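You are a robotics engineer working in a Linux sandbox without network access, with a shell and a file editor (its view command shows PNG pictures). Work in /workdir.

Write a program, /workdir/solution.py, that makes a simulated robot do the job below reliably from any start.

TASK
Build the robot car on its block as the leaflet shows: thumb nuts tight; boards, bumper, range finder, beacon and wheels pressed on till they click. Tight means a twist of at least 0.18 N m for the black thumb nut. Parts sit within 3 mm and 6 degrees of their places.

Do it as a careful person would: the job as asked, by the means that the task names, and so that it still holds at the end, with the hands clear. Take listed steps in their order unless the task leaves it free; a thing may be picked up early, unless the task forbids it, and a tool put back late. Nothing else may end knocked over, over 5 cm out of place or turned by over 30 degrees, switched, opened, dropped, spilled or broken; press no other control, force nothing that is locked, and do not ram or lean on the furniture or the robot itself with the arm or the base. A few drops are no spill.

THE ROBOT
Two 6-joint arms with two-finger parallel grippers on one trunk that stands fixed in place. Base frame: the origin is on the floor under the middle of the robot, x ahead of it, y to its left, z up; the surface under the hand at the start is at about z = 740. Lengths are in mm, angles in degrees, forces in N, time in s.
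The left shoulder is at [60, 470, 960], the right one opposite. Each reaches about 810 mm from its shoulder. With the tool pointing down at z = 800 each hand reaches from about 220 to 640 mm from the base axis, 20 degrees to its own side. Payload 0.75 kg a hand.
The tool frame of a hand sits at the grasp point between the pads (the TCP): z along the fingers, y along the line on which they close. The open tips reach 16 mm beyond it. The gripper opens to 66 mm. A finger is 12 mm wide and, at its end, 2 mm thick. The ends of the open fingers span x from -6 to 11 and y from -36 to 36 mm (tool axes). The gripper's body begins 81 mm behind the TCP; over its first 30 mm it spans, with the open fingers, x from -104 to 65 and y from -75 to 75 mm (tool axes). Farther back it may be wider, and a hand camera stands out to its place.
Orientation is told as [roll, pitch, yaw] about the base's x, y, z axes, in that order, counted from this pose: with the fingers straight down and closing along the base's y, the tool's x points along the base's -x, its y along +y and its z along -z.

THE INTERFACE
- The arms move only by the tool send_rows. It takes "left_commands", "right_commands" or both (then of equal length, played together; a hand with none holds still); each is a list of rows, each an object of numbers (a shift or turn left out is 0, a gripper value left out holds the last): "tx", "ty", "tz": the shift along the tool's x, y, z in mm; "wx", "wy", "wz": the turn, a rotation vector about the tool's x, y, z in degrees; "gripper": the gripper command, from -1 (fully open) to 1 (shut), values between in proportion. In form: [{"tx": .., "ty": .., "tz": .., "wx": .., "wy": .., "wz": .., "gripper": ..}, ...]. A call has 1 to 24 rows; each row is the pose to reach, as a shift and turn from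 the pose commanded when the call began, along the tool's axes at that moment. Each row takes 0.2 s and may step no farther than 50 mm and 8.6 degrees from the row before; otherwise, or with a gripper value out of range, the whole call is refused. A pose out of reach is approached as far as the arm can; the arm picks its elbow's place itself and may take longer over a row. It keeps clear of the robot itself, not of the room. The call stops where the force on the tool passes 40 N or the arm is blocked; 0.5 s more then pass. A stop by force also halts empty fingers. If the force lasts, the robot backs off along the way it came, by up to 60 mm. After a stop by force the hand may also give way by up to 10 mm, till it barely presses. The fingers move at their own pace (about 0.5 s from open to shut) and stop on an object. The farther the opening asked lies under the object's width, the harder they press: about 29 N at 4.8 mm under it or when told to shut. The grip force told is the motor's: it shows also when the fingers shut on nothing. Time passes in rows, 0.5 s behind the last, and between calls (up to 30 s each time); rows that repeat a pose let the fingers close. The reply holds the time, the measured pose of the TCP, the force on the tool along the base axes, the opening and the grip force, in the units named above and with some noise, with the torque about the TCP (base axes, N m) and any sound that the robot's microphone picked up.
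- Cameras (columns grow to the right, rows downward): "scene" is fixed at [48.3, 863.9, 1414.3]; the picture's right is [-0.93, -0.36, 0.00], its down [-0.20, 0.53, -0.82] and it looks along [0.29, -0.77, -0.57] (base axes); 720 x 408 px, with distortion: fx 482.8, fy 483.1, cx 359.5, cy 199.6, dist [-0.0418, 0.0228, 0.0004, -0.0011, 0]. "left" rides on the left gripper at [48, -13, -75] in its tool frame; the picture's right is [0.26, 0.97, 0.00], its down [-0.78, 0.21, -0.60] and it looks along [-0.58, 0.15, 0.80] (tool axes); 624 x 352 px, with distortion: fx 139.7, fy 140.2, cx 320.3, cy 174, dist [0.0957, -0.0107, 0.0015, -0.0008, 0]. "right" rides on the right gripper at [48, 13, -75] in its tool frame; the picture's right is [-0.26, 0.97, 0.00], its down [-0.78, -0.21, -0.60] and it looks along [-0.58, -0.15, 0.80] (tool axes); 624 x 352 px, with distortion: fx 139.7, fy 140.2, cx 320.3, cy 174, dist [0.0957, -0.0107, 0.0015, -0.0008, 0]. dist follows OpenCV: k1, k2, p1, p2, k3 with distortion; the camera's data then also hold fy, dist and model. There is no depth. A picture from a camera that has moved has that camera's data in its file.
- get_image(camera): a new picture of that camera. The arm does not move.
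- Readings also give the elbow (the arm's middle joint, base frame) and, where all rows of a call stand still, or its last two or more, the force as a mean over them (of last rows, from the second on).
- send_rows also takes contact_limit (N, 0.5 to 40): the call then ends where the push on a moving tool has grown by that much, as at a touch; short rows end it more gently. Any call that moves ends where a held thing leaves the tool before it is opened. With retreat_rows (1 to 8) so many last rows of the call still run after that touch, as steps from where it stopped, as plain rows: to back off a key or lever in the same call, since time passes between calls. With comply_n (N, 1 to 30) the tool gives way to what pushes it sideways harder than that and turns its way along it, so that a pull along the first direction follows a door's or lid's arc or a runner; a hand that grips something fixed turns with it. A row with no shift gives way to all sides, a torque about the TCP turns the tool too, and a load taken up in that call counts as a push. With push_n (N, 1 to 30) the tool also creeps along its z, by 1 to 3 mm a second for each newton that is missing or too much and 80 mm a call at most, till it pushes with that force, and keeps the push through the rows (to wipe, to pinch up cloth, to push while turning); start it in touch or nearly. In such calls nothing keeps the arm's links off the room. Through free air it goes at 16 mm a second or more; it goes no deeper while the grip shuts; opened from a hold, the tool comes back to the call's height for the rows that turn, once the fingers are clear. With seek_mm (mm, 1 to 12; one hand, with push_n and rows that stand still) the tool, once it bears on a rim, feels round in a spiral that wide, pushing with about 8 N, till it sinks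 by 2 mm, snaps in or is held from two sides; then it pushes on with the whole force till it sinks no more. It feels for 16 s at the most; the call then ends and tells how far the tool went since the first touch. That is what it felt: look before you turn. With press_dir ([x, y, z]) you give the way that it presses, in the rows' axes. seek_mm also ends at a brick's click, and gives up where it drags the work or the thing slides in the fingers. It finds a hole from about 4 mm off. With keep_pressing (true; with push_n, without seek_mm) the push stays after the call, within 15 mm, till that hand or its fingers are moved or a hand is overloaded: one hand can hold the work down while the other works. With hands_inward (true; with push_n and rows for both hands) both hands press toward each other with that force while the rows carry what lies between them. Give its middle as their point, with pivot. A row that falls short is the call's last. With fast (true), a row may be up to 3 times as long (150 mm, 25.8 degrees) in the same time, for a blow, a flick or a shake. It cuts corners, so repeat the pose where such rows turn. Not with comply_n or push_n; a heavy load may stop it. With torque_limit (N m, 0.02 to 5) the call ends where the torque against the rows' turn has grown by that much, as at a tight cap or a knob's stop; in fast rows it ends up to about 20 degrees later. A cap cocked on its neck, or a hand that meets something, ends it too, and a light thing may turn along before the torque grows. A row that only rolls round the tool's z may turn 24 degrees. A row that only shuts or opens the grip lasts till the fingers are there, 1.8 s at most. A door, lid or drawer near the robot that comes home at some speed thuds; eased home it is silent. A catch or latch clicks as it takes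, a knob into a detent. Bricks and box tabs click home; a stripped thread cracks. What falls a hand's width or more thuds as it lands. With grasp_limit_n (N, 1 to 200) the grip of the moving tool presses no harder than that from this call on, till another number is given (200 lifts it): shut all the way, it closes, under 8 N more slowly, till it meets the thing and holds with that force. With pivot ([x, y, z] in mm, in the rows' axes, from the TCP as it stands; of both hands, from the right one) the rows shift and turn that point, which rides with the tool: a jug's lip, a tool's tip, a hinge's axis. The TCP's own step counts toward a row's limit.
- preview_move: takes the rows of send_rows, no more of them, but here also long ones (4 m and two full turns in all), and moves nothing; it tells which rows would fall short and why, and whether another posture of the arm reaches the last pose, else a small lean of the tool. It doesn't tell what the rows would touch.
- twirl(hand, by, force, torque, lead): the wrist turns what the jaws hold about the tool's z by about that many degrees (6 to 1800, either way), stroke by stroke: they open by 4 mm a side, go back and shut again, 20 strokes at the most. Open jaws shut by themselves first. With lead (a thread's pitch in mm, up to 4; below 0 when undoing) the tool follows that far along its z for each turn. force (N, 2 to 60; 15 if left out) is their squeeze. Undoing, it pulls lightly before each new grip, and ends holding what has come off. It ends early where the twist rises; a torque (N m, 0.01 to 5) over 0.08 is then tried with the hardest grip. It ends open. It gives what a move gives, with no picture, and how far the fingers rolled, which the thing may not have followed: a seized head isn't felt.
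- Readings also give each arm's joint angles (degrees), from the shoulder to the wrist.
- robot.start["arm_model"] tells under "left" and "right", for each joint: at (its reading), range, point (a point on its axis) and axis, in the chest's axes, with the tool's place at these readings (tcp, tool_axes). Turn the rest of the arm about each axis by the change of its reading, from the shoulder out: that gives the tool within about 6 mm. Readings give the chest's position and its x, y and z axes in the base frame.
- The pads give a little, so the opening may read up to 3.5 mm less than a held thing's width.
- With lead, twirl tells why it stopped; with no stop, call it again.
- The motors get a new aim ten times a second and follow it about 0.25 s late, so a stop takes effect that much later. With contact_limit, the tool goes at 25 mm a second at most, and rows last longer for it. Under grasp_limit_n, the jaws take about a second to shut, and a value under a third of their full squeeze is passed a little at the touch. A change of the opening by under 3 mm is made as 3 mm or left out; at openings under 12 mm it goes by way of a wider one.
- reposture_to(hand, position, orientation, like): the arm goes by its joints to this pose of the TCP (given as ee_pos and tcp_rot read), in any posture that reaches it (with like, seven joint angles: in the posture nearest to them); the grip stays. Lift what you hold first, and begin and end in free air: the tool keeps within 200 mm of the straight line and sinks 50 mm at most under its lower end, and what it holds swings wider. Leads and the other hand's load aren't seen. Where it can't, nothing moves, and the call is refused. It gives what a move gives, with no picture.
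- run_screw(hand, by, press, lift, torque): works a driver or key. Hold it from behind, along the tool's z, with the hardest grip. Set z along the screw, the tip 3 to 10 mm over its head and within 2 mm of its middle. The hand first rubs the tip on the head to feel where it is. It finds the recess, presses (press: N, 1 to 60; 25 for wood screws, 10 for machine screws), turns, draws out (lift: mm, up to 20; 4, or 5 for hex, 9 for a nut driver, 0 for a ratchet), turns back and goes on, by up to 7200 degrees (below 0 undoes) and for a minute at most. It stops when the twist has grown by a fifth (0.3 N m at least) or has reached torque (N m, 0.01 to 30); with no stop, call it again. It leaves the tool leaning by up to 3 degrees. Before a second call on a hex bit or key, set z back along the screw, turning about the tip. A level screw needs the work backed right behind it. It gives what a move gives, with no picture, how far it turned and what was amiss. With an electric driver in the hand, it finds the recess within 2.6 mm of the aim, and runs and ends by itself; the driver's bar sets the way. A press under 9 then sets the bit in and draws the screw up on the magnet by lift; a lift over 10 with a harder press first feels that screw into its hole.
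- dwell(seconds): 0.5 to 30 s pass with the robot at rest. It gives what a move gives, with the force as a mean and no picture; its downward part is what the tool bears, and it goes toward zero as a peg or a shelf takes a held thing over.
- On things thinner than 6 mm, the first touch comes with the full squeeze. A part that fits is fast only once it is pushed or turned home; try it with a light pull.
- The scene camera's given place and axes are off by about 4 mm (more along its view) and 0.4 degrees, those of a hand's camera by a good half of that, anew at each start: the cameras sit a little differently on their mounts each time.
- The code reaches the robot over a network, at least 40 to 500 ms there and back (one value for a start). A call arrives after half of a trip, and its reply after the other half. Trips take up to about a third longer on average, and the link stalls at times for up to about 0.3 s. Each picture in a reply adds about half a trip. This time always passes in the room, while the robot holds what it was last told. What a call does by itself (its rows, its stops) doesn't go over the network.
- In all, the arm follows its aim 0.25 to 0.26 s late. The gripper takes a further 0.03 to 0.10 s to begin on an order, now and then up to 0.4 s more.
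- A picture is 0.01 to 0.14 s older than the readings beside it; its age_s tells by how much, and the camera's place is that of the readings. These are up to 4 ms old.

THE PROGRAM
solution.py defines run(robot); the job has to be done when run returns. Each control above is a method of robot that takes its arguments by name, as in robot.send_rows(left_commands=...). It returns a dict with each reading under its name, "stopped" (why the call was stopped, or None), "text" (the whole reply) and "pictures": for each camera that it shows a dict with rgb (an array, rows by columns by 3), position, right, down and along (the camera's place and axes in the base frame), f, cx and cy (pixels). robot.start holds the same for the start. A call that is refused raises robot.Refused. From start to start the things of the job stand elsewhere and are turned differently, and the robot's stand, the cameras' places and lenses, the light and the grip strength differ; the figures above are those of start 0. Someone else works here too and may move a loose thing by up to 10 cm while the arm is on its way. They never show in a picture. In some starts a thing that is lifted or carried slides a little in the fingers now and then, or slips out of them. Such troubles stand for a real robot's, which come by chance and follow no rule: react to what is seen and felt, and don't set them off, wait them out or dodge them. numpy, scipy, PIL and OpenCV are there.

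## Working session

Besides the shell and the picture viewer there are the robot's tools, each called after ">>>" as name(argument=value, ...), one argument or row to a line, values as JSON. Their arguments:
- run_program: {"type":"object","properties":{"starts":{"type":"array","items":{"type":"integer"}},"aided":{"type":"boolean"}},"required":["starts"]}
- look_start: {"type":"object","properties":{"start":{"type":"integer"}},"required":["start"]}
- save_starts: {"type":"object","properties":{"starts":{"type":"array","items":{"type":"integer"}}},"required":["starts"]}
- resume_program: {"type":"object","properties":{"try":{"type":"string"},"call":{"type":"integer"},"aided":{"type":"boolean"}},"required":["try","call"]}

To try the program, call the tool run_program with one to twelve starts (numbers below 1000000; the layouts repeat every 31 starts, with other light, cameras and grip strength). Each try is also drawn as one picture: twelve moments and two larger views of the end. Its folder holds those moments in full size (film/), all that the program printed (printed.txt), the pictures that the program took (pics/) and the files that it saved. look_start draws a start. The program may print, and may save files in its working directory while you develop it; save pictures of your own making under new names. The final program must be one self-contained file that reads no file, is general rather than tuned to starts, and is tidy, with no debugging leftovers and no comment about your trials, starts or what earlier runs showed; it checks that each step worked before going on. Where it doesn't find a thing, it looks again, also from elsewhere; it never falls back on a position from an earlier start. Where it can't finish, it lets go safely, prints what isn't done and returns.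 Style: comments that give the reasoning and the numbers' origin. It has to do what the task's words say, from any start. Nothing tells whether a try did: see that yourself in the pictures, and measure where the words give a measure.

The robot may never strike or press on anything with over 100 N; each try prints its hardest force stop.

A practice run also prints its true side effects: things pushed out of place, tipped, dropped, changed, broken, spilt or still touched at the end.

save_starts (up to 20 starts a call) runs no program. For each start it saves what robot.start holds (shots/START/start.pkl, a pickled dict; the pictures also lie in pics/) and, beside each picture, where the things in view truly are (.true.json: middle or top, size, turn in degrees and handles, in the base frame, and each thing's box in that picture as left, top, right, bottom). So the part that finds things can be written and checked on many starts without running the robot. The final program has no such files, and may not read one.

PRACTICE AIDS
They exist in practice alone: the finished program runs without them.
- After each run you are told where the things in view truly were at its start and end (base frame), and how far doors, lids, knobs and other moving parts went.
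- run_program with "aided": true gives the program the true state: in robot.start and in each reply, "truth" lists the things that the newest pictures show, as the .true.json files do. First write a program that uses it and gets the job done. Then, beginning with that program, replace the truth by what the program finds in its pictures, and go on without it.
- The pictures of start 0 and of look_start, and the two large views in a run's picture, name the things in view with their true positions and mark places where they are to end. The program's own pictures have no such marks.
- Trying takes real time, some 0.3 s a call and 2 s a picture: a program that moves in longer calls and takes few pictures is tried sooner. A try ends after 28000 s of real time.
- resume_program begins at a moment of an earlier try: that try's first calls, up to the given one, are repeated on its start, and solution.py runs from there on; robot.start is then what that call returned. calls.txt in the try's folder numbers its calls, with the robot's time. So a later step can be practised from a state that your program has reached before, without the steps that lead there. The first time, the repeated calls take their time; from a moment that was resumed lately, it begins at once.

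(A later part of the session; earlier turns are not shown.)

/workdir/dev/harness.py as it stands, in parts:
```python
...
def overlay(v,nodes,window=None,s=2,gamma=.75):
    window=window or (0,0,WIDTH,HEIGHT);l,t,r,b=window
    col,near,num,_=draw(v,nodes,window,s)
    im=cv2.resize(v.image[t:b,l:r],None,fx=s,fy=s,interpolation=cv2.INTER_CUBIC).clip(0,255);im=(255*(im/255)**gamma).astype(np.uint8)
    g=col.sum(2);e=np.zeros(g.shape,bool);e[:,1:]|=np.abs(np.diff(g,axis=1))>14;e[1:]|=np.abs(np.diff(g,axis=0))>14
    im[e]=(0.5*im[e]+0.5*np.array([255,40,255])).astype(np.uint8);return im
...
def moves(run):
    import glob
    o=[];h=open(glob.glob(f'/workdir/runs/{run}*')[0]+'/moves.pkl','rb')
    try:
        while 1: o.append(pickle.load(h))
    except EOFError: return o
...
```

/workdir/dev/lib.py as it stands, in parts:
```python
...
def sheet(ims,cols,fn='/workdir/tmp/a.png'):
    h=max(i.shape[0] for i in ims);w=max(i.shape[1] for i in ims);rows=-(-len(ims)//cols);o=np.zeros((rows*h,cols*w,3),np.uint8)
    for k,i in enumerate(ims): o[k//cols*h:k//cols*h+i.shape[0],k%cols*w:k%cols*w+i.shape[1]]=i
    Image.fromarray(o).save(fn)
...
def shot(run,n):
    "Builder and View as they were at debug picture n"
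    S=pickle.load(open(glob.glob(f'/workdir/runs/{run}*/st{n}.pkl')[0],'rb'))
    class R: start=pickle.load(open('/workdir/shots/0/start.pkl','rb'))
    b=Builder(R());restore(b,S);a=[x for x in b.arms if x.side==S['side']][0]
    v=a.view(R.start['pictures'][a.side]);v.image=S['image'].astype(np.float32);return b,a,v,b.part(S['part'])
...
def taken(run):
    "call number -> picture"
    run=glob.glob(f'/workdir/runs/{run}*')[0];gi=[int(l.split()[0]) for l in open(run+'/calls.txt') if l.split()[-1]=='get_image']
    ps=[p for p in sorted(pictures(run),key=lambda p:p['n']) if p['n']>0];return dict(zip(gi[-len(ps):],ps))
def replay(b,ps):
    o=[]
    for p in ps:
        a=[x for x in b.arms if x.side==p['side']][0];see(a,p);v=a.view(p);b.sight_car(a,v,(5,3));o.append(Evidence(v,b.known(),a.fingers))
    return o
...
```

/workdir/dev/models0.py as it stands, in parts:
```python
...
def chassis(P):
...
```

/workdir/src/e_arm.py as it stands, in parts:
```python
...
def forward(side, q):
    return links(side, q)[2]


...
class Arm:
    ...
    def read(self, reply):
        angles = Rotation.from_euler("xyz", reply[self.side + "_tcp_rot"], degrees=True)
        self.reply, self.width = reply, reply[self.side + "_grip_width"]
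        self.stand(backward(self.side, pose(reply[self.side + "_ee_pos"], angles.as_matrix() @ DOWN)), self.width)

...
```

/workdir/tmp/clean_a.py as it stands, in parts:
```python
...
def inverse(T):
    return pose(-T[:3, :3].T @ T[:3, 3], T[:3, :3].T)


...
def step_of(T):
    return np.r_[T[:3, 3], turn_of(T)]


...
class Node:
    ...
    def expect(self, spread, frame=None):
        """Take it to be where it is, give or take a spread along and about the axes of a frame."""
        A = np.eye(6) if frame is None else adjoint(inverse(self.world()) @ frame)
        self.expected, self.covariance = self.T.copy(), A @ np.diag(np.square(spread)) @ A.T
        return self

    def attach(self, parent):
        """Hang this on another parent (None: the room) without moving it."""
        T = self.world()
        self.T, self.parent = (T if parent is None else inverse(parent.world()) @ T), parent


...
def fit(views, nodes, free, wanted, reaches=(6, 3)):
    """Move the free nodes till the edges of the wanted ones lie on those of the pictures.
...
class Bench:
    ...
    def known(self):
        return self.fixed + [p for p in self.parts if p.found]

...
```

```bash
cd /workdir && cat src/g_bench.py && cat src/f_kit.py
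```

```text
# ----------------------------------------------------------------------------------------------
# The bench: calibrating both arms on the chassis and finding the parts.
# ----------------------------------------------------------------------------------------------

# Poses of the right hand as (place, lean, spin); the left hand mirrors them. From the overview the
# middle of the table shows clear of the fingers; the survey's views together cover its own half.
PARKED = ((280, -470, 1000), 0, 0)
AT_EASE = ((300, -230, 1030), 0, 0)
OVERVIEW = ((400, -110, 975), 28, -55)
SURVEY = (((520, -200, 930), 0, -120), ((440, -440, 930), 0, -100), ((300, -220, 930), 0, 0),
          ((280, -120, 930), 0, 60), ((560, -80, 930), 35, 120), ((600, -360, 930), 35, 120),
          ((440, -400, 930), 20, 120))
TABLE_AREA = (200, 800), (-580, 580)       # y from the chassis, which stands in the table's middle
AGREES = 0.2            # edges of the right model agree by 0.3 to 0.8, those of a wrong one by about 0.1
ON_TABLE = (6, 6, 0.3, 0.2, 0.2, 8)        # how a thing found on the table may be off: in x, y and yaw


def station(side, place, lean, spin):
    mirror = 1 if side == "right" else -1
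    return leaning(side, np.multiply(place, (1, mirror, 1)), lean, spin * mirror)


class Bench:
    """What is known of the room. Its frame is the base's as the first arm reads it over the chassis."""

    def __init__(self, robot):
        self.arms = [Arm(robot, side) for side in ("right", "left")]
        self.table = Node("table", np.eye(4), [box((190, 920), (-620, 620), (700, TABLE_TOP), TABLE)])
        self.chassis = Node("chassis", np.eye(4), chassis_model())
        self.block = Node("block", np.eye(4), block_model(), self.chassis)
        self.studs = Node("studs", np.eye(4), stud_model(), self.chassis)
        self.leaflet = Node("leaflet", np.eye(4), leaflet_model())
        self.fixed = [self.table]
        self.unseen = [Node("shanks", np.eye(4), [rod((s * 75, 0), 3.1, (0, 44), LIGHT) for s in SIDES], self.chassis)]
        self.parts = kit()
        self.deck, self.stand = self.part("deck"), Node("stand", np.eye(4), stand_model())
        self.breadboard = self.part("breadboard")

    def part(self, name):
        return next(p for p in self.parts if p.name == name)

    def known(self):
        return self.fixed + [p for p in self.parts if p.found]

    def with_last(self, node):
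        """What is known, with this last: where it touches something, the edge then counts as its own."""
        return [other for other in self.known() if other is not node] + [node]

    def car(self):
        return [self.block, self.chassis] + [p for p in self.parts if p.fitted]

    def viewpoints(self, arm, target, away, spins, least_lean=0, beside=0):
        """For each spin the most upright pose, if any, from which the target shows just clear of the
        fingertips; it is farther away where there is no room. From beside it, the views differ more."""
        points = hand_points(FULLY_OPEN)[0]
        for spin in spins:
            for lean, farther in sorted(itertools.product(range(least_lean, 60, 5), (0, 30, 60)), key=sum):
                R = leaning(arm.side, target, lean, spin)[:3, :3]
                T = pose(target - R @ (35, -np.sign(arm.camera.T[1, 3]) * beside, away + farther), R)
                if (arm.slack(T) > 5.5 and arm.over_platform(arm.joints(T), points) > 10
                        and clearance(self.known(), apply(T, points)) > 12):
                    yield T
                    break

    def adapt(self, arm, picture):
        """Learn a camera's colour cast from the table, and its mount and blur from the fingers."""
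        e = Evidence(arm.view(picture), [self.table], arm.fingers)
        index, shows = e.pixels(apply(inverse(e.view.camera.T), lattice((300, 640), (-400, 400), 10) + Z * TABLE_TOP))
        arm.balance = arm.balance * TABLE / np.median(e.view.image.reshape(-1, 3)[index[shows]], 0)
        view = arm.view(picture)
        arm.camera.expect((4, 4, 6, 0.05, 0.05, 0.05))
        mounts = grid(evenly(6, 2), evenly(6, 2), evenly(12, 2), [0], [0], [0])      # thrice the error that is told
        snap(view, arm.fingers, arm.fingers, arm.camera, mounts, 24)
        fit([view], arm.fingers, [arm.camera], arm.fingers, (12, 8, 5, 3))

        def likeness(blur):
            view.blur = blur
            best = np.sort(Edges(view, arm.fingers, arm.fingers, 2).correlation.max(1))
            return best[-len(best) // 3:].mean()

        arm.blur = max((0.7, 0.9, 1.2, 1.5, 1.9), key=likeness)

    def sight_car(self, arm, view, reaches=(6, 3), guess=None):
        agreement = arm.sight(view, self.known() + arm.fingers, [], self.car(), reaches, guess)
        return agreement[self.chassis][0]

    def calibrate(self, arm):
        """Find the chassis, then look at it in different postures to part the joints' offsets."""
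        place, lean, spin = OVERVIEW
        for shift in ((0, 0, 0), (-40, 30, 20), (40, -30, 0)):
            arm.follow(arm.arc(station(arm.side, np.add(place, shift), lean, spin)), width=FULLY_OPEN)
            picture = arm.look()
            self.adapt(arm, picture)
            view = arm.view(picture)
            _, T = search([Evidence(view, [self.table], arm.fingers)], surface(self.chassis.solids, 300),
                          [flat(0, 0, CHASSIS_TOP)], range(-12, 13, 6), lattice((420, 640), (-170, 170), 6))
            if T is None:
                continue
            if self.chassis not in self.fixed:
                self.chassis.T, self.table.T = flat(*T[:3, 3]), flat(0, T[1, 3], 0)
                self.fixed += [self.block, self.chassis, self.studs]
            # First by its outline alone: from far off, one guide would be taken for the next.
            outline = [self.block, Node("plate", np.eye(4), self.chassis.solids[:2], self.chassis)]
            arm.sight(view, [self.table] + outline + arm.fingers, [], outline, (20, 20, 14, 10, 6),
                      self.chassis.T @ inverse(T) @ arm.tool.T)
            arm.covariance = np.diag(arm.UNKNOWN ** 2)      # that step was too long to be linear
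            agreement = self.sight_car(arm, view, (6, 4, 3))
            note("chassis", arm.side, step_of(T), agreement, arm.error[:9], arm.blur)
            if agreement > 0.25:
                break
            arm.forget()
        else:
            raise Failed("the chassis wasn't found")
        if arm is self.arms[0]:                # the search's coarse place needn't stay in the frame
            self.chassis.T = shifted(self.chassis.T, -arm.error[6:9] * (1, 1, 0))
            arm.error[6:8] = 0
            arm.stand(arm.q, arm.width)
        evidence = [Evidence(view, self.known(), arm.fingers)]
        across = wrap(heading(self.chassis.T[:3, 3] - SHOULDERS[arm.side]) + 90, 180)
        return evidence + [self.glance(arm, T, (10, 6, 3))
                           for T in self.viewpoints(arm, self.chassis.T[:3, 3], 130, (-across, 180 - across))]

    def glance(self, arm, T=None, reaches=(5, 3)):
        if T is not None:
            arm.follow(arm.arc(T), width=FULLY_OPEN)
        view = arm.view()
        self.sight_car(arm, view, reaches)
        return Evidence(view, self.known(), arm.fingers)

    def park(self, arm):
        arm.follow(arm.arc(station(arm.side, *PARKED)))

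    def survey(self):
        evidence = []
        for arm in self.arms:
            arm.anchor()
        self.park(self.arms[1])
        for arm in self.arms:
            evidence += self.calibrate(arm)
            evidence += [self.glance(arm, station(arm.side, *s)) for s in SURVEY]
            self.park(arm)
        return evidence

    def fit_on_table(self, node, T, evidence, reaches=(5, 3), count=3):
        """Put a thing where a search saw it and fit it to the nearest pictures that show it."""
        node.T, node.parent = T, None
        node.expect(ON_TABLE, pose(node.centre()))
        return fit(showing(node, evidence)[:count], self.with_last(node), [node], [node], reaches)[node][0]

    def explain(self, node, evidence):
        for e in evidence:
            e.explain(self.known(), e.view.window([node], 4))

    def find_leaflet(self, evidence):
        """Its lower edge is a line with bare table before it and at its ends, and none behind it."""
        cells = lattice((540, 900), (-540, 540), 6)
        odd = oddness(evidence, cells + Z * (TABLE_TOP + 2)).reshape(61, -1)
        behind = lattice((6, 30), (-204, 204), 12)
        bare = np.vstack([lattice((-18, -6), (-204, 204), 12), lattice((0, 12), (-246, -222), 6),
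                          lattice((0, 12), (222, 246), 6)])
        shifts, best = lattice((620, 800), (-240, 240), 6), (0.3, None)
        for yaw in range(-24, 25, 2):
            at = [((shifts[:, None] + apply(flat(0, 0, 0, yaw), p) - cells[0]) / 6 + 0.5).astype(int)
                  for p in (behind, bare)]
            inside, outside = (odd[i[..., 0].clip(0, 60), i[..., 1]].mean(1) for i in at)
            k = (inside - outside).argmax()
            best = max(best, (inside[k] - outside[k], flat(*shifts[k, :2], TABLE_TOP, yaw)), key=lambda b: b[0])
        if best[1] is not None:
            self.fit_on_table(self.leaflet, best[1], evidence, (10, 6, 4), 5)
            note("leaflet", best[0], step_of(best[1]), step_of(self.leaflet.T))
            self.fixed.append(self.leaflet)
            self.explain(self.leaflet, evidence)

    def guess(self, part, evidence, shifts, R):
        """Search for a part that lies turned by R; returns its score and pose."""
        period = part.period if abs((R @ part.axis)[2]) > 0.9 else 360
        return search(evidence, part.skin, [part.resting(R)], range(0, period or 1, 15), shifts)

    def judge(self, part, T, evidence):
        """Fit a guess, and the same turned end for end. Returns the better one's agreement and pose.

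        A wheel or the breadboard looks alike both ways from afar, so it is taken to face as it did.
        """
        faced, middle, fits = part.T[:3, :3] @ Y, pose(apply(T, part.middle)), []
        for start in (T, middle @ flat(0, 0, 0, 180) @ inverse(middle) @ T):
            if (part.axis[2] and part is not self.breadboard) or start[:3, 1] @ faced > -0.01 or abs(start[2, 1]) > 0.7:
                fits.append((self.fit_on_table(part, start, evidence), part.T))
        return max(fits, key=lambda f: f[0])

    def find_all(self, evidence):
        """What explains the most comes first, so that no small part is seen in a corner of a big one."""
        self.find_leaflet(evidence)
        shifts = {part: lattice(*TABLE_AREA, 5) + Y * self.chassis.T[1, 3] for part in self.parts}
        shifts[self.deck] -= Z * self.stand.low[2]
        guesses, tries = {}, dict.fromkeys(self.parts, 4)
        while wanted := [p for p in self.parts if not p.found and tries[p]]:
            for part in wanted:
                if part not in guesses:
                    guesses[part] = self.guess(part, evidence, shifts[part], part.lying)
            part = max(wanted, key=lambda p: (guesses[p][0] - 0.15) * p.size)
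            _, T = guesses.pop(part)
            if T is None:
                tries[part] = 0
                continue
            tries[part] -= 1
            part.T = np.eye(4)
            agreement, part.T = self.judge(part, T, evidence)
            note("find", part.name, agreement, part.centre().round(), round(heading(part.T[:3, 0])))
            if agreement > AGREES:
                part.found = True
                self.explain(part, evidence)
                guesses = {p: g for p, g in guesses.items() if g[1] is None
                           or norm(apply(g[1], p.middle) - part.centre()) > (p.size + part.size) / 2}
            else:
                shifts[part] = shifts[part][np.linalg.norm((shifts[part] - apply(T, part.middle))[:, :2], axis=1) > 20]
        for kind in ("motor", "wheel"):                       # of a pair, each lies on its own side
            left, right = self.part("left " + kind), self.part("right " + kind)
            if left.found and right.found and left.centre()[1] < right.centre()[1]:
                left.T, right.T = right.T, left.T
        if self.deck.found:
            self.stand.T = self.deck.T.copy()
            self.fixed.append(self.stand)


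# ----------------------------------------------------------------------------------------------
# The parts: their places in the car and where they can be gripped.
# ----------------------------------------------------------------------------------------------

CHASSIS_TOP = 783.8     # the table's top and the block's height
DECK_TOP = 44.5         # over the chassis: the long spacer and the deck's thickness
ON_BACK = turn(Y * -90)
PINCH = np.array([2.6, 0.0, 14.0])      # the middle of the fingertips' faces, in the tool's axes
# Points of a fingertip's face that are 2.5 mm or more from its end.
PAD = grid((-1.5, 2.6, 6.8), [0], (13.5, 11, 8))
# The jaws needn't meet a part square to its faces: 12 degrees of slant along the closing line bring the
# wrist 45 mm nearer to the shoulder, or out of a neighbour's way. A hard part turns half way back.
SLANTS = (0, 6, -6, 12, -12)


class Grip:
    """A pose of the tool in a part's frame as it comes and once the jaws are shut, the width held there
    and the opening to come with. Some grips only serve to fetch a part: held far from its middle, it
    would turn in the jaws when it meets a rim. In a rough one it may turn even as they shut."""

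    def __init__(self, T, width, spare, cost, slant=0, kept=1.0, fetch=False, rough=False):
        self.T, self.shut = T, T @ pose(PINCH, turn(X * slant * (kept - 1))) @ pose(-PINCH)
        self.width, self.opening = width, min(width + spare, FULLY_OPEN)
        self.cost, self.slant, self.fetch, self.rough = cost, abs(slant), fetch or rough, rough


def pinches(axis, width, places, spare=14.0, cost=0.0, slants=SLANTS, kept=0.5, fetch=False):
    """All grips that close along an axis on one of these places; the first place is the best."""
    grips = []
    for y, angle, slant in itertools.product((axis, -axis), range(0, 360, 6), slants):
        z = turn(axis * angle) @ (Y if axis[2] else Z)
        R = np.c_[np.cross(y, z), y, z] @ turn(X * slant)
        grips += [Grip(pose(place - R @ PINCH, R), width / np.cos(np.radians(slant)), spare,
                       cost + 0.04 * norm(np.subtract(place, places[0])) + abs(slant) / 4, slant, kept, fetch)
                  for place in places]
    return grips


def fetches(axis, width, *places):
    return pinches(axis, width, places, cost=1.3, slants=SLANTS[:3], fetch=True)


def overturn(height):
    return pose(Z * height, turn(X * 180))


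class Part(Node):
    """seat is its place on the chassis, and entry how far out of that it meets its guides or stud.
    It looks the same every period degrees about its axis (0: it is round). push is the most that it
    gets to make it click, and thread how far it is screwed down, at 1 mm a turn. lying is how it is
    turned when it lies on the table as it came. After the half turn alike, only details tell it from
    itself; a reversible part is the same either way up."""

    def __init__(self, name, solids, seat, entry, grips, period=360, axis=Z, push=0, thread=0, lying=np.eye(3),
                 alike=None, reversible=False):
        super().__init__(name, np.eye(4), solids)
        self.seat, self.entry, self.period, self.axis = flat(*seat), entry, period, axis
        self.grips = [copy.copy(grip) for grip in grips if self.pinched(grip.T, grip.width)]
        self.push, self.thread, self.lying, self.alike, self.reversible = push, thread, lying, alike, reversible
        self.out = axis if axis[2] else axis * np.sign(seat[1])      # the way in which it would come off
        self.skin, self.weight = surface(solids, 90), surface(solids, 1500)[0].mean(0)
        self.size, self.reach = np.sqrt(self.skin[3] * len(self.skin[0])), np.abs(self.corners[:, :2]).max()
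        self.found = self.fitted = False
        self.grip = None
        # How sure it is that it doesn't lie turned by alike. The kit isn't laid out upside down.
        self.votes = np.inf if alike is not None and alike[2, 2] < 0 else 0.0

    def pinched(self, tool, width):
        """Whether both fingertips bear on it, with the tool at this pose in its frame."""
        pads = apply(tool, np.vstack([PAD + Y * s * (width / 2 - 1) for s in SIDES]))
        return distance(self.solids, pads).reshape(2, -1).min(1).max() < 0.5

    def distrust(self, grip):
        """Make this grip dearer, and those like it or like its mirror image."""
        for other in self.grips:
            other.cost += 1.5 * (np.abs(np.abs(other.T[:3, 1:3]) - np.abs(grip.T[:3, 1:3])).max() < 0.2)

    def resting(self, R):
        """Its pose when it lies on the table, turned by R, with its middle over the origin."""
        return pose((*-(R @ self.middle)[:2], TABLE_TOP - (self.corners @ R[2]).min()), R)

    def raised(self):
        """How high it is over the table."""
        return apply(self.world(), self.corners)[:, 2].min() - TABLE_TOP

    def twins(self, T):
        return [T @ pose(R=turn(self.axis * angle)) for angle in range(0, 360, self.period or 12)]

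    def twin(self, T, like):
        return min(self.twins(T), key=lambda twin: norm(turn_of(inverse(twin) @ like)))

    def levelled(self, T):
        """The same pose, told so that the grips suit it: they close along the y of a round part."""
        if self.reversible and T[2, 2] < -0.5:
            T = T @ overturn(self.low[2] + self.high[2])
        return T @ flat(0, 0, 0, heading(T[2, :3])) if self.axis[2] and not self.period else T

    def off(self, T):
        """By how many mm and degrees it is off a pose."""
        here = self.world()
        if not self.period:
            angle = np.degrees(np.arccos(min((here[:3, :3] @ self.axis) @ (T[:3, :3] @ self.axis), 1)))
        else:
            angle = norm(turn_of(inverse(self.twin(T, here)) @ here))
        return norm(self.centre() - apply(T, self.middle)), angle

    def unlike_turns(self, turns, known, differ):
        """Add to the known turns those that differ from all their twins."""
        for R in turns:
            if all(differ(R, twin[:3, :3]) for other in known for twin in self.twins(pose(R=other))):
                known.append(R)
        return known

    def overturns(self):
        """The quarter and half turns about its weight after which it isn't the same."""
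        turns = self.unlike_turns(Rotation.create_group("O").as_matrix(), [], lambda a, b: np.abs(a - b).max() > 0.3)
        return [pose(self.weight, R) @ pose(-self.weight) for R in turns]

    def rests(self):
        """The turns in which it can lie: as it came, and on the faces of its hull from which it takes
        a tilt of 4 degrees to topple it, the steadiest first."""
        faces = []
        for *down, _ in np.unique(ConvexHull(self.corners).equations.round(2), axis=0):
            R = Rotation.align_vectors(-Z, down)[0].as_matrix()
            points = (self.corners - self.weight) @ R.T
            sole = ConvexHull(points[points[:, 2] < points[:, 2].min() + 0.6, :2], qhull_options="QJ")
            faces.append((np.degrees(np.arctan(sole.equations[:, 2].max() / points[:, 2].min())), R))
        steady = [self.levelled(pose(R=R))[:3, :3] for tilt, R in sorted(faces, key=lambda face: -face[0]) if tilt > 4]
        return self.unlike_turns(steady, [self.lying], lambda a, b: a[2] @ b[2] < 0.97)

    def nearest_rest(self):
        """Its turn if it lay on the nearest of these faces, and how many degrees that is off."""
        R = self.world()[:3, :3]
        up = max((T[2, :3] for rest in self.rests for T in self.twins(pose(R=rest))), key=lambda up: up @ R[2])
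        tilt = Rotation.align_vectors(Z, R @ up)[0]
        return tilt.as_matrix() @ R, np.degrees(tilt.magnitude())


def kit():
    """In the leaflet's order. Seats, entries and grips follow from the models' sizes."""
    motor = (pinches(Y, 18.2, [(4, 0, 14), (9, 0, 16), (-9, 0, 14), (-20, 0, 13.5), (-27, 0, 14.5), (28, 0, 17)])
             + pinches(Z, 21.6, [(6, 0, 11)], cost=1, slants=[0]) + fetches(Y, 18.2, (28, 0, 4.6), (-27, 0, 7.5)))
    clamp = (pinches(X, 22.4, grid([0], (0, 12, -12, 24, -24), (5.5, 7)))
             + fetches(X, 22.4, *grid([0], (42, -42), [7.5]))
             + [grip for s in SIDES for grip in pinches(Y, 23.8, grid([0], [s * 28], (14.5, 16.5)), cost=2)])
    bumper = (pinches(X, 17.5, grid([-2], (0, 12, -12), [13])) + fetches(X, 17.5, *grid([-2], (28, -28, 42, -42), [13]))
              + fetches(Z, 19.8, *grid([0], (0, 14, -14), [10])) + fetches(Z, 13.2, *grid([0], (32, -32), [13.2])))
    nut = pinches(Y, 25.4, [(0, 0, 10)], slants=[0]) + pinches(Y, 25.4, [(0, 0, 7.5)], cost=1, slants=[0], fetch=True)
    # A wheel that lies flat is as wide as the jaws. They take a chord that leaves 2 mm a side; from a
    # shorter one it would be squeezed out.
    wheel = pinches(Y, 25.4, [(0, 0, 27), (0, 0, 29.5)], kept=0.9) + fetches(X, 61.5, *grid([0], (0, 4, -4), [15]))
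    # The deck is wider than the jaws. They take the range finder's guides, which lie nearly in line
    # with its weight, and as low down as the lean allows: the guides are only 5 mm high.
    # The camera has to be on the outer side, or the deck would hide the car from it.
    deck = [grip for grip in pinches(X, 22.1, grid([-102.55], (13.2, -13.2), (7.1, 7.7, 8.3, 8.9)), spare=8,
                                     slants=[0])
            if grip.T[1, 0] * apply(grip.T, PINCH)[1] > 0]
    for grip in deck:
        grip.cost = apply(grip.T, PINCH)[2] - 7.1 + 20 * abs(grip.T[1, 2])      # leaning, it holds badly
    return [
        Part("left motor", motor_model(1), (57.65, 42, 0), 8, motor, alike=overturn(21.6)),
        Part("right motor", motor_model(-1), (57.65, -42, 0), 8, motor, alike=overturn(21.6)),
        Part("cell pack", cells_model(), (5, 0, 0), 9, pinches(X, 29.6, grid([0], (0, 10, -10, 20, -20), [17]))
             + pinches(Y, 57.8, [(0, 0, 17)], cost=1) + pinches(Z, 29.6, [(0, 0, 15)], cost=1), 180),
        Part("motor clamp", clamp_model(), (75, 0, 17), 40, clamp, 180),
        Part("bumper", bumper_model(), (-102, 0, 0), 5, bumper, push=33),
        Part("driver board", driver_model(), (-41, 0, 0), 6, pinches(X, 43, grid([0], [0], (4, 5.5)))
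             + pinches(Y, 43, grid([0], [0], (4, 5.5))), push=25),
        Part("long spacer", spacer_model(40), (-75, 0, 0), 57, pinches(Y, 15.6, [(0, 0, 28), (0, 0, 20)], slants=[0])
             + fetches(Z, 40, (0, 0, 20), (3.5, 0, 20)), 0, reversible=True),
        Part("short spacer", spacer_model(13), (75, 0, 27), 30, pinches(Y, 15.6, [(0, 0, 7.5)], slants=[0])
             + fetches(Z, 13, (0, 0, 6.5), (3.5, 0, 6.5)), 0, reversible=True),
        Part("deck", deck_model(), (0, 0, 40), 17, deck),
        Part("front nut", nut_model(), (-75, 0, DECK_TOP), 12.5, nut, 0, thread=6),
        Part("rear nut", nut_model(), (75, 0, DECK_TOP), 12.5, nut, 0, thread=6),
        Part("controller board", controller_model(), (27.2, 0, DECK_TOP), 5,
             pinches(X, 60.6, grid([0], (0, 10, -10, 20, -20), (4.5, 6))) + fetches(X, 60.6, (0, 32, 5), (0, -32, 5)),
             push=21),
        Part("breadboard", breadboard_model(), (-35.85, 0, DECK_TOP), 5,
             pinches(X, 44, grid([0], (0, 6, -6, 12, -12), (5.5, 7))) + fetches(X, 44, *grid([0], (30, -30), (6, 4))),
             push=25, alike=flat(0, 0, 0, 180)),
        Part("battery", battery_model(), (101.15, 0, DECK_TOP), 18, pinches(Y, 26, [(0, 0, 32), (0, 0, 25), (0, 0, 39)])
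             + pinches(X, 17, [(0, 0, 32), (0, 0, 25)]), 180, alike=overturn(46.1)),
        Part("beacon", beacon_model(), (-74.8, -30, DECK_TOP), 5, pinches(Y, 16.2, [(0, 0, 20)]), 0,
             push=17, lying=ON_BACK),
        Part("range finder", finder_model(), (-104.05, 0, DECK_TOP), 5, pinches(Y, 44.8, [(2, 0, 18.2)]),
             push=21, lying=ON_BACK),
        Part("left wheel", wheel_model(), (78.7, 70, 11), 7, wheel, 0, Y, push=17),
        Part("right wheel", wheel_model(), (78.7, -70, 11), 7, wheel, 0, Y, push=17)]
```

```bash
cd /workdir && cat > tmp/t20.py <<'E'
exec(open('/workdir/dev/lib.py').read())
M=moves('062_start37')
for m in M:
    if 286<=m['n']<=312:
        T0=forward(m['side'],m['q0']);T=forward(m['side'],m['q']);A=forward(m['side'],m['aims'][-1])
        print(m['n'],m['side'],len(m['aims']),'read',T[:3,3].round(1),'aim',A[:3,3].round(1),'q',m['q'].round(1),'F',m['F'],m['stopped'] and m['stopped'][:50])
E
python tmp/t20.py; grep -n "lowered" runs/05[3-9]*/notes.txt runs/06*/notes.txt | awk '{print $NF}' | sort -n | awk '{printf "%s ",$1}' | cut -c1-2500
```

```text
287 left 15 read [635.1  59.6 874.3] aim [638.  56. 888.] q [-29.8  60.4  36.3 -27.6  49.   42.4] F [-20.7, 12.0, -0.4] None
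289 left 3 read [634.   57.3 864.3] aim [635.7  52.8 876.1] q [-30.1  61.3  36.2 -27.6  48.3  42.4] F [-9.3, 5.5, 2.7] None
291 left 7 read [635.8  55.8 860.8] aim [638.5  54.9 864. ] q [-30.   62.1  35.5 -28.4  47.9  43.1] F [-13.5, 7.9, 9.0] None
292 left 3 read [635.8  54.  871.8] aim [638.7  50.3 910.3] q [-30.2  62.1  33.4 -27.1  49.8  41.4] F [4.0, -2.7, -7.6] None
293 left 4 read [635.6  54.2 868.8] aim [640.3  53.9 902.1] q [-30.2  61.8  34.7 -27.8  48.7  42.2] F [27.6, -15.3, -5.4] None
294 left 8 read [636.7  54.8 861.7] aim [638.4  55.4 863.5] q [-30.1  62.1  35.7 -28.7  47.3  43.1] F [7.1, -1.5, 9.3] None
295 left 4 read [637.   54.8 871.9] aim [638.   50.8 885.9] q [-30.1  62.4  32.8 -27.3  50.1  41.7] F [-13.9, 8.0, 1.0] None
296 left 4 read [636.2  56.5 867.5] aim [641.1  54.9 901. ] q [-30.1  61.4  35.6 -27.7  48.1  42.4] F [17.0, -9.5, -4.8] None
297 left 8 read [635.6  56.5 856. ] aim [639.2  56.2 863.3] q [-30.   62.1  36.5 -28.6  46.9  43.8] F [-3.0, 2.0, 4.2] None
298 left 7 read [635.9  56.8 836.6] aim [636.8  52.6 839.6] q [-29.9  63.5  37.4 -30.   44.9  45.4] F [-7.2, 5.4, 9.3] None
300 left 6 read [634.3  62.6 841.9] aim [638.9  52.  909.2] q [-29.7  63.4  35.6 -27.7  48.6  43.1] F [-15.1, 8.1, -3.5] stopped in row 6 (left hand): the force on the too
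301 left 8 read [630.4  64.2 862.8] aim [636.5  58.3 922.6] q [-29.7  62.6  32.5 -25.6  54.   40.7] F [16.3, -8.7, -14.8] None
303 left 15 read [632.4  71.9 855.4] aim [322.1  -1.7 792.8] q [-29.2  62.2  34.5 -25.5  53.   42.2] F [21.9, -10.7, -2.7] stopped in row 3 (left hand): the force on the too
304 left 2 read [634.6  73.3 861. ] aim [635.7  68.7 878.5] q [-29.   62.1  33.8 -25.2  53.5  41.7] F [-4.0, 2.2, 0.3] None
305 left 1 read [634.1  72.9 861.1] aim [635.7  68.7 878.5] q [-29.   62.1  33.7 -25.4  53.7  42. ] F [-8.4, 4.0, 0.3] None
306 left 11 read [619.7  95.5 898.6] aim [624.4  95.9 927.2] q [-27.7  51.3  47.5 -27.3  51.4  45.4] F [24.8, -12.1, -2.7] None
308 left 26 read [637.3 141.2 922.1] aim [638.  138.9 938.7] q [ -28.6   56.1   29.1   -3.9   70.2 -112.3] F [13.1, -6.2, 2.7] None
310 left 22 read [557.2  50.9 926.4] aim [558.8  47.9 953.7] q [-40.8  44.9  50.9   2.5  54.9  -6.4] F [-1.3, 1.4, -5.7] None
312 left 23 read [555.3 120.7 918.4] aim [557.  120.8 928. ] q [-34.9  51.1  36.5  -1.   82.2 120.8] F [6.2, -5.1, 2.8] None
-1.91 -1.50 -1.49 -1.26 -1.22 -1.21 -1.19 -1.10 -1.07 -1.07 -1.06 -0.90 -0.88 -0.87 -0.77 -0.72 -0.70 -0.64 -0.63 -0.57 -0.56 -0.53 -0.53 -0.51 -0.49 -0.47 -0.44 -0.39 -0.33 -0.31 -0.28 -0.27 -0.26 -0.25 -0.25 -0.21 -0.19 -0.18 -0.16 -0.16 -0.16 -0.14 -0.11 -0.09 -0.08 -0.08 -0.07 -0.07 -0.07 -0.06 -0.06 -0.06 -0.02 -0.01 0.02 0.06 0.08 0.09 0.11 0.11 0.13 0.13 0.14 0.16 0.16 0.16 0.17 0.18 0.19 0.22 0.23 0.24 0.25 0.26 0.28 0.29 0.29 0.29 0.30 0.34 0.37 0.37 0.38 0.39 0.43 0.44 0.45 0.47 0.50 0.50 0.51 0.51 0.54 0.58 0.59 0.60 0.62 0.63 0.70 0.73 0.74 0.74 0.79 0.79 0.80 0.85 0.95 0.98 0.99 0.99 1.10 1.18 1.18 1.22 1.64 1.66 1.83 2.41 2.71 3.02 3.31 3.81 4.40 4.45 4.75 4.75 4.91 4.92 5.04 5.10 5.11 5.13 5.15 5.15 5.16 5.17 5.19 5.21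 5.22 5.22 5.26 5.33 5.36 5.36 5.37 5.54 5.55 5.62 5.74 5.80 5.82 5.84 5.84 6.06 6.88 6.89 7.04 7.21 8.70 8.82 8.84 8.86 8.94 8.95 8.96 8.98 8.99 9.01 9.09 9.21 9.22 9.23 9.23 9.30 9.38 9.42 10.09 11.92 17.77 19.29 20.63 21.05 
```

```bash
cd /workdir && grep -n "def block_model" -A14 src/b_models.py; grep -n "def chassis_model" -A28 src/b_models.py; sed -n 95,170p src/a_geometry.py
```

```text
54:def block_model():
55-    floor, top, half, side, end, inner, outer = P(-43.7), P(-36.6), P(51.8), P(44.6), P(127.3), P(87), P(116.6)
56-    return [box((-end, end), (-half, half), (floor, top), WOOD)] + [
57-        box((s * inner, s * outer), (-side, side), (top, -3), WOOD) for s in SIDES]
58-
59-
60-def deck_model():
61-    top = P(4.6)
62-    solids = [prism(rounded((-114.5, 114.5), (-43, 43), P(6.1)), (0, top), LIGHT)]
63-    high = (top, P(9.7))
64-    solids += bay(P(-111.6), P(-93.5), P(15), P(5.5), high)          # range finder
65-    solids += bay(P(-58.6), P(-12.8), P(38.9), P(8.5), high)           # breadboard
66-    solids += bay(P(-3.9), P(58.6), P(39.8), P(8.6), high)               # controller board
67-    front, rear, side, tall = P(91.8), P(111), P(14.1), (top, P(22.7))   # battery pocket
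68-    solids += [box(xs, (-side - 2, side + 2), tall, BLACK) for xs in ((front - 2, front), (rear, rear + 2))]
28:def chassis_model():
29-    end, narrow, wide, under = P(113), P(40), P(54.9), (P(-2.3), 0)
30-    neck, hip, rump, corner = P(-45), P(92), P(104), P(5.9)
31-    solids = [prism(mirrored([(-end, narrow - corner), (corner - end, narrow), (end - corner, narrow),
32-                              (end, narrow - corner)]), under, BLUE),
33-              prism(mirrored([(P(-56.9), narrow), (neck, wide), (hip, wide), (rump, narrow)]), under, BLUE)]
34-    solids += bay(P(-110), P(-94), P(20.9), P(5.5), (0, P(5.1)))         # bumper
35-    solids += bay(P(-63.5), P(-18.5), P(22.4), P(7.5), (0, P(5.6)))  # driver board
36-    solids += bay(P(-11.6), P(21.5), P(29.9), P(8.5), (0, P(9)))       # cell pack
37-    nose, tail, inner, outer, high = P(24.2), P(91), P(31.9), P(51.9), (0, P(7.8))
38-    rails, slot, pitch, lane = ((P(44), P(51.9)), (P(71), P(89))), P(-28.5), P(20), P(45.5)
39-    for s in SIDES:                                                  # motor bays and slots
40-        solids += [box(xs, (s * inner, s * outer), high, BLACK) for xs in ((nose - 2, nose), (tail, tail + 2))]
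41-        solids += [box(xs, (s * a, s * b), high, BLACK) for xs in rails
42-                   for a, b in ((inner - 2, inner), (outer, outer + 2))]
43-        solids += [box((slot + k * pitch - 5.5, slot + k * pitch + 5.5), (s * (lane - 1.5), s * (lane + 1.5)),
44-                       (0, 0.05), (120, 135, 145)) for k in range(3)]
45-    return solids
46-
47-
48-def stud_model():
49-    """Only the threaded ends can be seen well: the polished shanks mirror the chassis."""
50-    radius, ends = P(3.1), (P(44), P(57))
51-    return [rod((s * 75, 0), radius, ends, LIGHT) for s in SIDES]
52-
53-
54-def block_model():
55-    floor, top, half, side, end, inner, outer = P(-43.7), P(-36.6), P(51.8), P(44.6), P(127.3), P(87), P(116.6)
56-    return [box((-end, end), (-half, half), (floor, top), WOOD)] + [


class Solid:
    """A convex solid of one colour: its corners, and its faces as normal . x <= offset."""

    def __init__(self, corners, colour):
        self.corners = np.array(corners, float)
        planes = np.unique(ConvexHull(self.corners).equations.round(5), axis=0)
        self.normals, self.offsets = planes[:, :3], -planes[:, 3]
        self.colour = np.array(colour, np.float32)


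def box(xs, ys, zs, colour):
    return Solid(list(itertools.product(xs, ys, zs)), colour)


def prism(outline, ends, colour, axis=2):
    """An outline (in the two other coordinates) drawn out along an axis."""
    return Solid([np.insert(np.array(p, float), axis, e) for e in ends for p in outline], colour)


def circle(centre, radius, sides=16):
    a = (np.arange(sides) + 0.5) * 2 * np.pi / sides
    return np.array(centre) + np.c_[np.cos(a), np.sin(a)] * radius * 2 / (1 + np.cos(np.pi / sides))


def rod(centre, radius, ends, colour, axis=2, sides=16):
    return prism(circle(centre, radius, sides), ends, colour, axis)


def turned(profile, colour, axis=2, sides=16):
    """A body of revolution from (radius, height) pairs."""
    return Solid([np.insert(p, axis, h) for r, h in profile for p in circle((0, 0), r, sides)], colour)


def rounded(xs, ys, radius):
    """The outline of a rectangle with round corners."""
    return [(x - sx * radius * (1 - np.cos(a)), y - sy * radius * (1 - np.sin(a)))
            for x, sx in zip(xs, (-1, 1)) for y, sy in zip(ys, (-1, 1))
            for a in np.linspace(0, np.pi / 2, 4)]


class Node:
    """Something with a pose T in its parent's frame, and solids if it can be seen.

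    expected and covariance (of a six-step along its own axes) are what is known of T before a
    picture is fitted.
    """

    def __init__(self, name, T, solids=(), parent=None):
        self.name, self.T, self.solids, self.parent = name, T.copy(), list(solids), parent
        self.expected, self.covariance = T.copy(), np.eye(6)
        self.corners = np.vstack([s.corners for s in self.solids] or [np.zeros(3)])
        self.low, self.high = self.corners.min(0), self.corners.max(0)
        self.middle = (self.low + self.high) / 2
        self.radius = np.linalg.norm(self.corners - self.middle, axis=1).max()

    def world(self):
        return self.T if self.parent is None else self.parent.world() @ self.T

    def centre(self):
        return apply(self.world(), self.middle)

    def chain(self):
        return [self] + ([] if self.parent is None else self.parent.chain())

    def expect(self, spread, frame=None):
        """Take it to be where it is, give or take a spread along and about the axes of a frame."""
        A = np.eye(6) if frame is None else adjoint(inverse(self.world()) @ frame)
        self.expected, self.covariance = self.T.copy(), A @ np.diag(np.square(spread)) @ A.T
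        return self

    def attach(self, parent):
        """Hang this on another parent (None: the room) without moving it."""
        T = self.world()
        self.T, self.parent = (T if parent is None else inverse(parent.world()) @ T), parent
```

```bash
cd /workdir && sed -n 95,272p src/c_vision.py
```

```text
            hit = enter > np.maximum(leave, nearness[v0:v1, u0:u1], out=leave)
            shade = 0.72 + 0.28 * (solid.normals[front] @ W[2, :3])     # the light comes from above
            first = np.full(enter.shape, count, np.int32)
            for i in range(1, len(entering)):
                np.copyto(first, count + i, where=entering[i] == enter)
            np.copyto(nearness[v0:v1, u0:u1], enter, where=hit)
            np.copyto(face[v0:v1, u0:u1], first, where=hit)
            colours.append(np.float32(shade[:, None] * solid.colour))
            solid_of.append([len(owners) - 1] * len(shade))
            count += len(shade)
    return np.vstack(colours).take(face, 0), nearness, np.concatenate(solid_of).take(face), owners


def soften(colour, fine, blur):
    small = cv2.resize(colour, None, fx=1 / fine, fy=1 / fine, interpolation=cv2.INTER_AREA)
    return cv2.GaussianBlur(small, (0, 0), blur, borderType=cv2.BORDER_REPLICATE)


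def profiles(image, pixels, normals, half):
    """The colours on short lines across edges, each averaged over 2 px along its edge."""
    line = np.arange(-half, half + 0.01, PROFILE_STEP)
    at = pixels[:, None] + normals[:, None] * line[:, None]
    along = (normals[:, ::-1] * (1, -1))[:, None]
    return sum(cv2.remap(image, np.float32(at + side * along), None, cv2.INTER_LINEAR,
                         borderMode=cv2.BORDER_REPLICATE) for side in (-0.8, 0, 0.8)) / 3


class Edges:
    """Points on the drawn edges of the wanted nodes, and how well the picture matches each of
    them at every shift across the edge, up to reach pixels."""

    def __init__(self, view, nodes, wanted, reach):
        self.view, self.count = view, 0
        left, top, right, bottom = window = view.window(wanted, HALF_PROFILE + 3)
        if right - left < 8 or bottom - top < 8:
            return
        colour, nearness, number, owners = draw(view, nodes, window)
        drawn = soften(colour, 2, view.blur)
        rank = np.array([nodes.index(n) for n, _ in owners] + [-1])
        is_wanted = np.array([n in wanted for n, _ in owners] + [False])

        # An edge belongs to the nearer solid; where two touch, to the node that is listed later.
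        grey = colour @ np.float32([1.0, 1.3, 0.7])
        found = []
        for dv, du in ((0, 1), (1, 0)):
            v, u = np.nonzero(np.abs(grey[dv:, du:] - grey[:len(grey) - dv, :grey.shape[1] - du]) > 12)
            a, b = number[v, u], number[v + dv, u + du]
            second = nearness[v + dv, u + du] > nearness[v, u] * (1 + 0.02 * np.sign(rank[a] - rank[b]))
            own = np.where(second, b, a)
            near = np.where(second, nearness[v + dv, u + du], nearness[v, u])
            found.append(np.c_[(u + du / 2) / 2 - 0.25, (v + dv / 2) / 2 - 0.25, near, own][is_wanted[own]])
        found = np.vstack(found)

        # Keep the clearest straight piece of edge in each cell of 3 px.
        gx, gy = (cv2.Sobel(drawn, cv2.CV_32F, *d, scale=1 / 8) for d in ((1, 0), (0, 1)))
        u, v = np.round(found[:, :2]).astype(int).T
        xx, xy, yy = (cv2.blur((p * q) @ np.ones(3, np.float32), (3, 3))[v, u]
                      for p, q in ((gx, gx), (gx, gy), (gy, gy)))
        clear = np.hypot(xx - yy, 2 * xy)
        usable = cv2.erode(view.usable.astype(np.uint8), np.ones((7, 7)))[v + top, u + left] > 0
        keep = np.nonzero(usable & (clear > 0.6 * (xx + yy)) & (clear > 25))[0]
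        keep = keep[np.argsort(-clear[keep])]
        keep = keep[np.unique(u[keep] // 3 * 1000 + v[keep] // 3, return_index=True)[1]]
        if not len(keep):
            return
        angle = 0.5 * np.arctan2(2 * xy, xx - yy)[keep]
        self.normals, local = np.c_[np.cos(angle), np.sin(angle)], found[keep, :2]
        self.pixels, self.count = local + (left, top), len(keep)
        self.solids = [owners[int(i)][1] for i in found[keep, 3]]
        self.nodes, self.owner = nodes, rank[found[keep, 3].astype(int)]
        rays = np.c_[(self.pixels - CENTRE) / FOCAL, np.ones(len(keep))]
        depth, T = 1 / found[keep, 2:3], view.camera.world()
        self.points = apply(T, rays * depth)
        # How many pixels a point's picture moves across its edge per mm, along the room's axes.
        self.slopes = np.c_[self.normals, -(self.normals * rays[:, :2]).sum(1)] * FOCAL / depth @ T[:3, :3].T

        # Correlation ignores light and shade; contrast and hue have to be of the right kind, too.
        model = profiles(drawn, local, self.normals, HALF_PROFILE)
        seen = profiles(view.image, self.pixels, self.normals, HALF_PROFILE + reach)
        seen = np.lib.stride_tricks.sliding_window_view(seen, model.shape[1], 1)
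        model_mean, seen_mean = model.mean(1), seen.mean(3)
        model, seen = model - model_mean[:, None], seen - seen_mean[..., None]
        model_size = np.sqrt((model ** 2).sum((1, 2)))[:, None] + 1e-3
        seen_size = np.sqrt(np.einsum("nscl,nscl->ns", seen, seen)) + 1e-3
        self.correlation = np.einsum("nlc,nscl->ns", model, seen) / model_size / seen_size
        tint = np.log((seen_mean + 12).clip(1) / (model_mean[:, None] + 12))
        light = tint.mean(2)
        shade = np.clip(np.median(light), -0.7, 0.2)                  # the hand shades what is near it
        self.score = (np.clip((self.correlation - 0.5) / 0.5, 0, 1) ** 2
                      * np.exp(-0.5 * ((np.log(seen_size / model_size) - light) / 0.9) ** 2
                               - 0.5 * ((light - shade) / 0.7) ** 2 - 0.5 * tint.var(2) / 0.2 ** 2))
        self.strength = np.minimum(model_size[:, 0] / (model_mean.mean(1) + 12), 2.0)
        self.shifts = np.arange(-reach, reach + 0.01, PROFILE_STEP)

        # The three best peaks of each point, placed between the samples by a parabola.
        before, mid, after = self.correlation[:, :-2], self.correlation[:, 1:-1], self.correlation[:, 2:]
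        height = np.where((mid >= before) & (mid > after), self.score[:, 1:-1], 0)
        place = self.shifts[1:-1] + PROFILE_STEP * 0.5 * (after - before) / np.maximum(2 * mid - before - after, 1e-6)
        best = np.argsort(-height, 1)[:, :3]
        self.peak_shift = np.take_along_axis(place, best, 1).clip(-reach, reach)
        self.peak_score = np.take_along_axis(height, best, 1)

    def jacobian(self, free):
        """Pixels across each edge per mm and degree of the free nodes' own six steps."""
        J = np.zeros((self.count, 6 * len(free)))
        for i, node in enumerate(free):
            moves = np.array([node in n.chain() for n in self.nodes], float)[self.owner]
            moves -= node in self.view.camera.chain()
            W = node.world()
            slopes, arms = self.slopes @ W[:3, :3], apply(inverse(W), self.points)
            J[:, 6 * i:6 * i + 6] = np.c_[slopes, np.cross(arms, slopes) * np.pi / 180] * moves[:, None]
        return J

    def of(self, node):
        return self.owner == self.nodes.index(node)

    def targets(self, predicted, width):
        """For each point the peak that best suits the predicted shift, and its weight."""
        weights = self.peak_score / (1 + ((self.peak_shift - predicted[:, None]) / width) ** 2) ** 2
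        best = weights.argmax(1)[:, None]
        return np.take_along_axis(self.peak_shift, best, 1)[:, 0], np.take_along_axis(weights, best, 1)[:, 0]


def fit(views, nodes, free, wanted, reaches=(6, 3)):
    """Move the free nodes till the edges of the wanted ones lie on those of the pictures.

    The free nodes are left with their new covariance. Returns for each wanted node how well its
    edge points were found where they belong (0 to 1) and how many there are.
    """
    prior = np.linalg.inv(block_diag(*(node.covariance for node in free)))
    for reach in reaches:
        sets = [e for e in (Edges(view, nodes, wanted, reach) for view in views) if e.count]
        jacobians = [e.jacobian(free) for e in sets]
        offset = np.concatenate([step_of(inverse(node.expected) @ node.T) for node in free])
        move = np.zeros(len(prior))
        for width in np.geomspace(reach * 0.7, max(reach * 0.15, 0.6), 7):
            H, g = prior.copy(), -prior @ offset
            for edges, J in zip(sets, jacobians):
                shift, weight = edges.targets(J @ move, width)
                weight = weight / EDGE_NOISE ** 2
                H += J.T @ (J * weight[:, None])
                g += J.T @ (weight * shift)
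            move = np.linalg.solve(H, g)
        for i, node in enumerate(free):
            node.T = node.T @ step(move[6 * i:6 * i + 6])
    covariance = np.linalg.inv(H)
    for i, node in enumerate(free):
        node.covariance = covariance[6 * i:6 * i + 6, 6 * i:6 * i + 6]
    agreement = {}
    for node in wanted:
        found, strength = np.hstack([np.array([e.targets(J @ move, 1.5)[1], e.strength])[:, e.of(node)]
                                     for e, J in zip(sets, jacobians)] + [np.zeros((2, 0))])
        agreement[node] = (found @ strength / (strength.sum() + 1e-9), len(found))
    return agreement


def snap(view, nodes, wanted, node, steps, reach, odds=1.0):
    """Try the node at each of these six-steps from where it is and move it to the best one."""
    edges = Edges(view, nodes, wanted, reach)
    if not edges.count:
        return
    some = np.arange(0, edges.count, 1 + edges.count // 400)
    shifts = steps @ edges.jacobian([node])[some].T
    index = np.round((shifts + reach) / PROFILE_STEP).astype(int).clip(-1, len(edges.shifts))
    total = np.pad(edges.score, ((0, 0), (0, 1)))[some, index].mean(1) * odds
    node.T = node.T @ step(steps[total.argmax()])


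def rather(view, nodes, node, other):
    """Compare pixel by pixel, for details too small to have edges: above 0 if the picture is more
    like the node as it is, below 0 if it is more like the node at the other pose."""
    left, top, right, bottom = window = view.window([node], 8)
    drawn = []
    for node.T in (other, node.T):
        drawn.append(soften(draw(view, nodes, window)[0], 2, view.blur).sum(2))
    seen, mean, change = view.image[top:bottom, left:right].sum(2), (drawn[0] + drawn[1]) / 2, drawn[1] - drawn[0]
    light = cv2.GaussianBlur(seen, (0, 0), 4) / cv2.GaussianBlur(mean, (0, 0), 4)
    return float(((seen / light - mean) * change).sum())
```

```bash
cd /workdir && cat > tmp/t21.py <<'E'
exec(open('/workdir/dev/lib.py').read())
ps=taken('062_start37')
print([n for n in ps if 300<n<330])
b,a,v,p=shot('062_start37',290)
p.attach(None);p.found=False;a.held=None
t=time.time()
ev=replay(b,[ps[n] for n in ps if 306<n<313])
views=[e.view for e in ev]
b.block.attach(None)
car=[n for n in b.car() if n is not b.block]+[b.studs]
was=b.chassis.T.copy()
b.chassis.expect((1,1,.3,.2,.2,.5))
r=fit(views,b.known(),[b.chassis],car+[b.block]);print({n.name:np.round(x,2) for n,x in r.items()},step_of(inverse(was)@b.chassis.T))
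for reaches in ((12,8,5,3),(20,14,10,6,3)):
    b.chassis.T=was
    b.chassis.expect((6,6,3,3,3,5))
    r=fit(views,b.known(),[b.chassis],car,reaches);print({n.name:np.round(x,2) for n,x in r.items()},step_of(inverse(was)@b.chassis.T),time.time()-t)
sheet([cv2.resize(overlay(v,b.known(),None,2),None,fx=.6,fy=.6,interpolation=cv2.INTER_AREA) for v in views[:2]],1)
E
python tmp/t21.py; ls runs/062_start37 | grep -v "^st\|^ov\|^cp"
```

```text
[309, 311, 313, 316, 318, 320, 322, 324, 326]
{'chassis': array([  0.02, 617.  ]), 'left motor': array([  0.02, 157.  ]), 'right motor': array([  0., 136.]), 'cell pack': array([  0.22, 560.  ]), 'motor clamp': array([  0.06, 286.  ]), 'bumper': array([  0.17, 175.  ]), 'driver board': array([  0.06, 409.  ]), 'long spacer': array([ 0.08, 63.  ]), 'studs': array([ 0.09, 53.  ]), 'block': array([ 0.18, 50.  ])} [ 0.34  0.87  0.31 -0.02  0.13  1.04]
{'chassis': array([  0.37, 588.  ]), 'left motor': array([  0.41, 175.  ]), 'right motor': array([  0.53, 140.  ]), 'cell pack': array([  0.55, 576.  ]), 'motor clamp': array([  0.25, 306.  ]), 'bumper': array([  0.47, 185.  ]), 'driver board': array([  0.27, 370.  ]), 'long spacer': array([ 0.21, 57.  ]), 'studs': array([ 0.25, 52.  ])} [ 0.19 10.97  1.15  1.17 -0.87  6.36] 0.5683438777923584
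{'chassis': array([  0.36, 608.  ]), 'left motor': array([  0.42, 167.  ]), 'right motor': array([  0.53, 134.  ]), 'cell pack': array([  0.55, 575.  ]), 'motor clamp': array([  0.26, 303.  ]), 'bumper': array([  0.47, 183.  ]), 'driver board': array([  0.27, 370.  ]), 'long spacer': array([ 0.22, 56.  ]), 'studs': array([ 0.25, 53.  ])} [ 0.2  10.97  1.18  1.19 -0.88  6.35] 0.960782527923584
calls.txt
film
film.png
log.txt
moves.pkl
notes.txt
pics
printed.txt
solution.py
```

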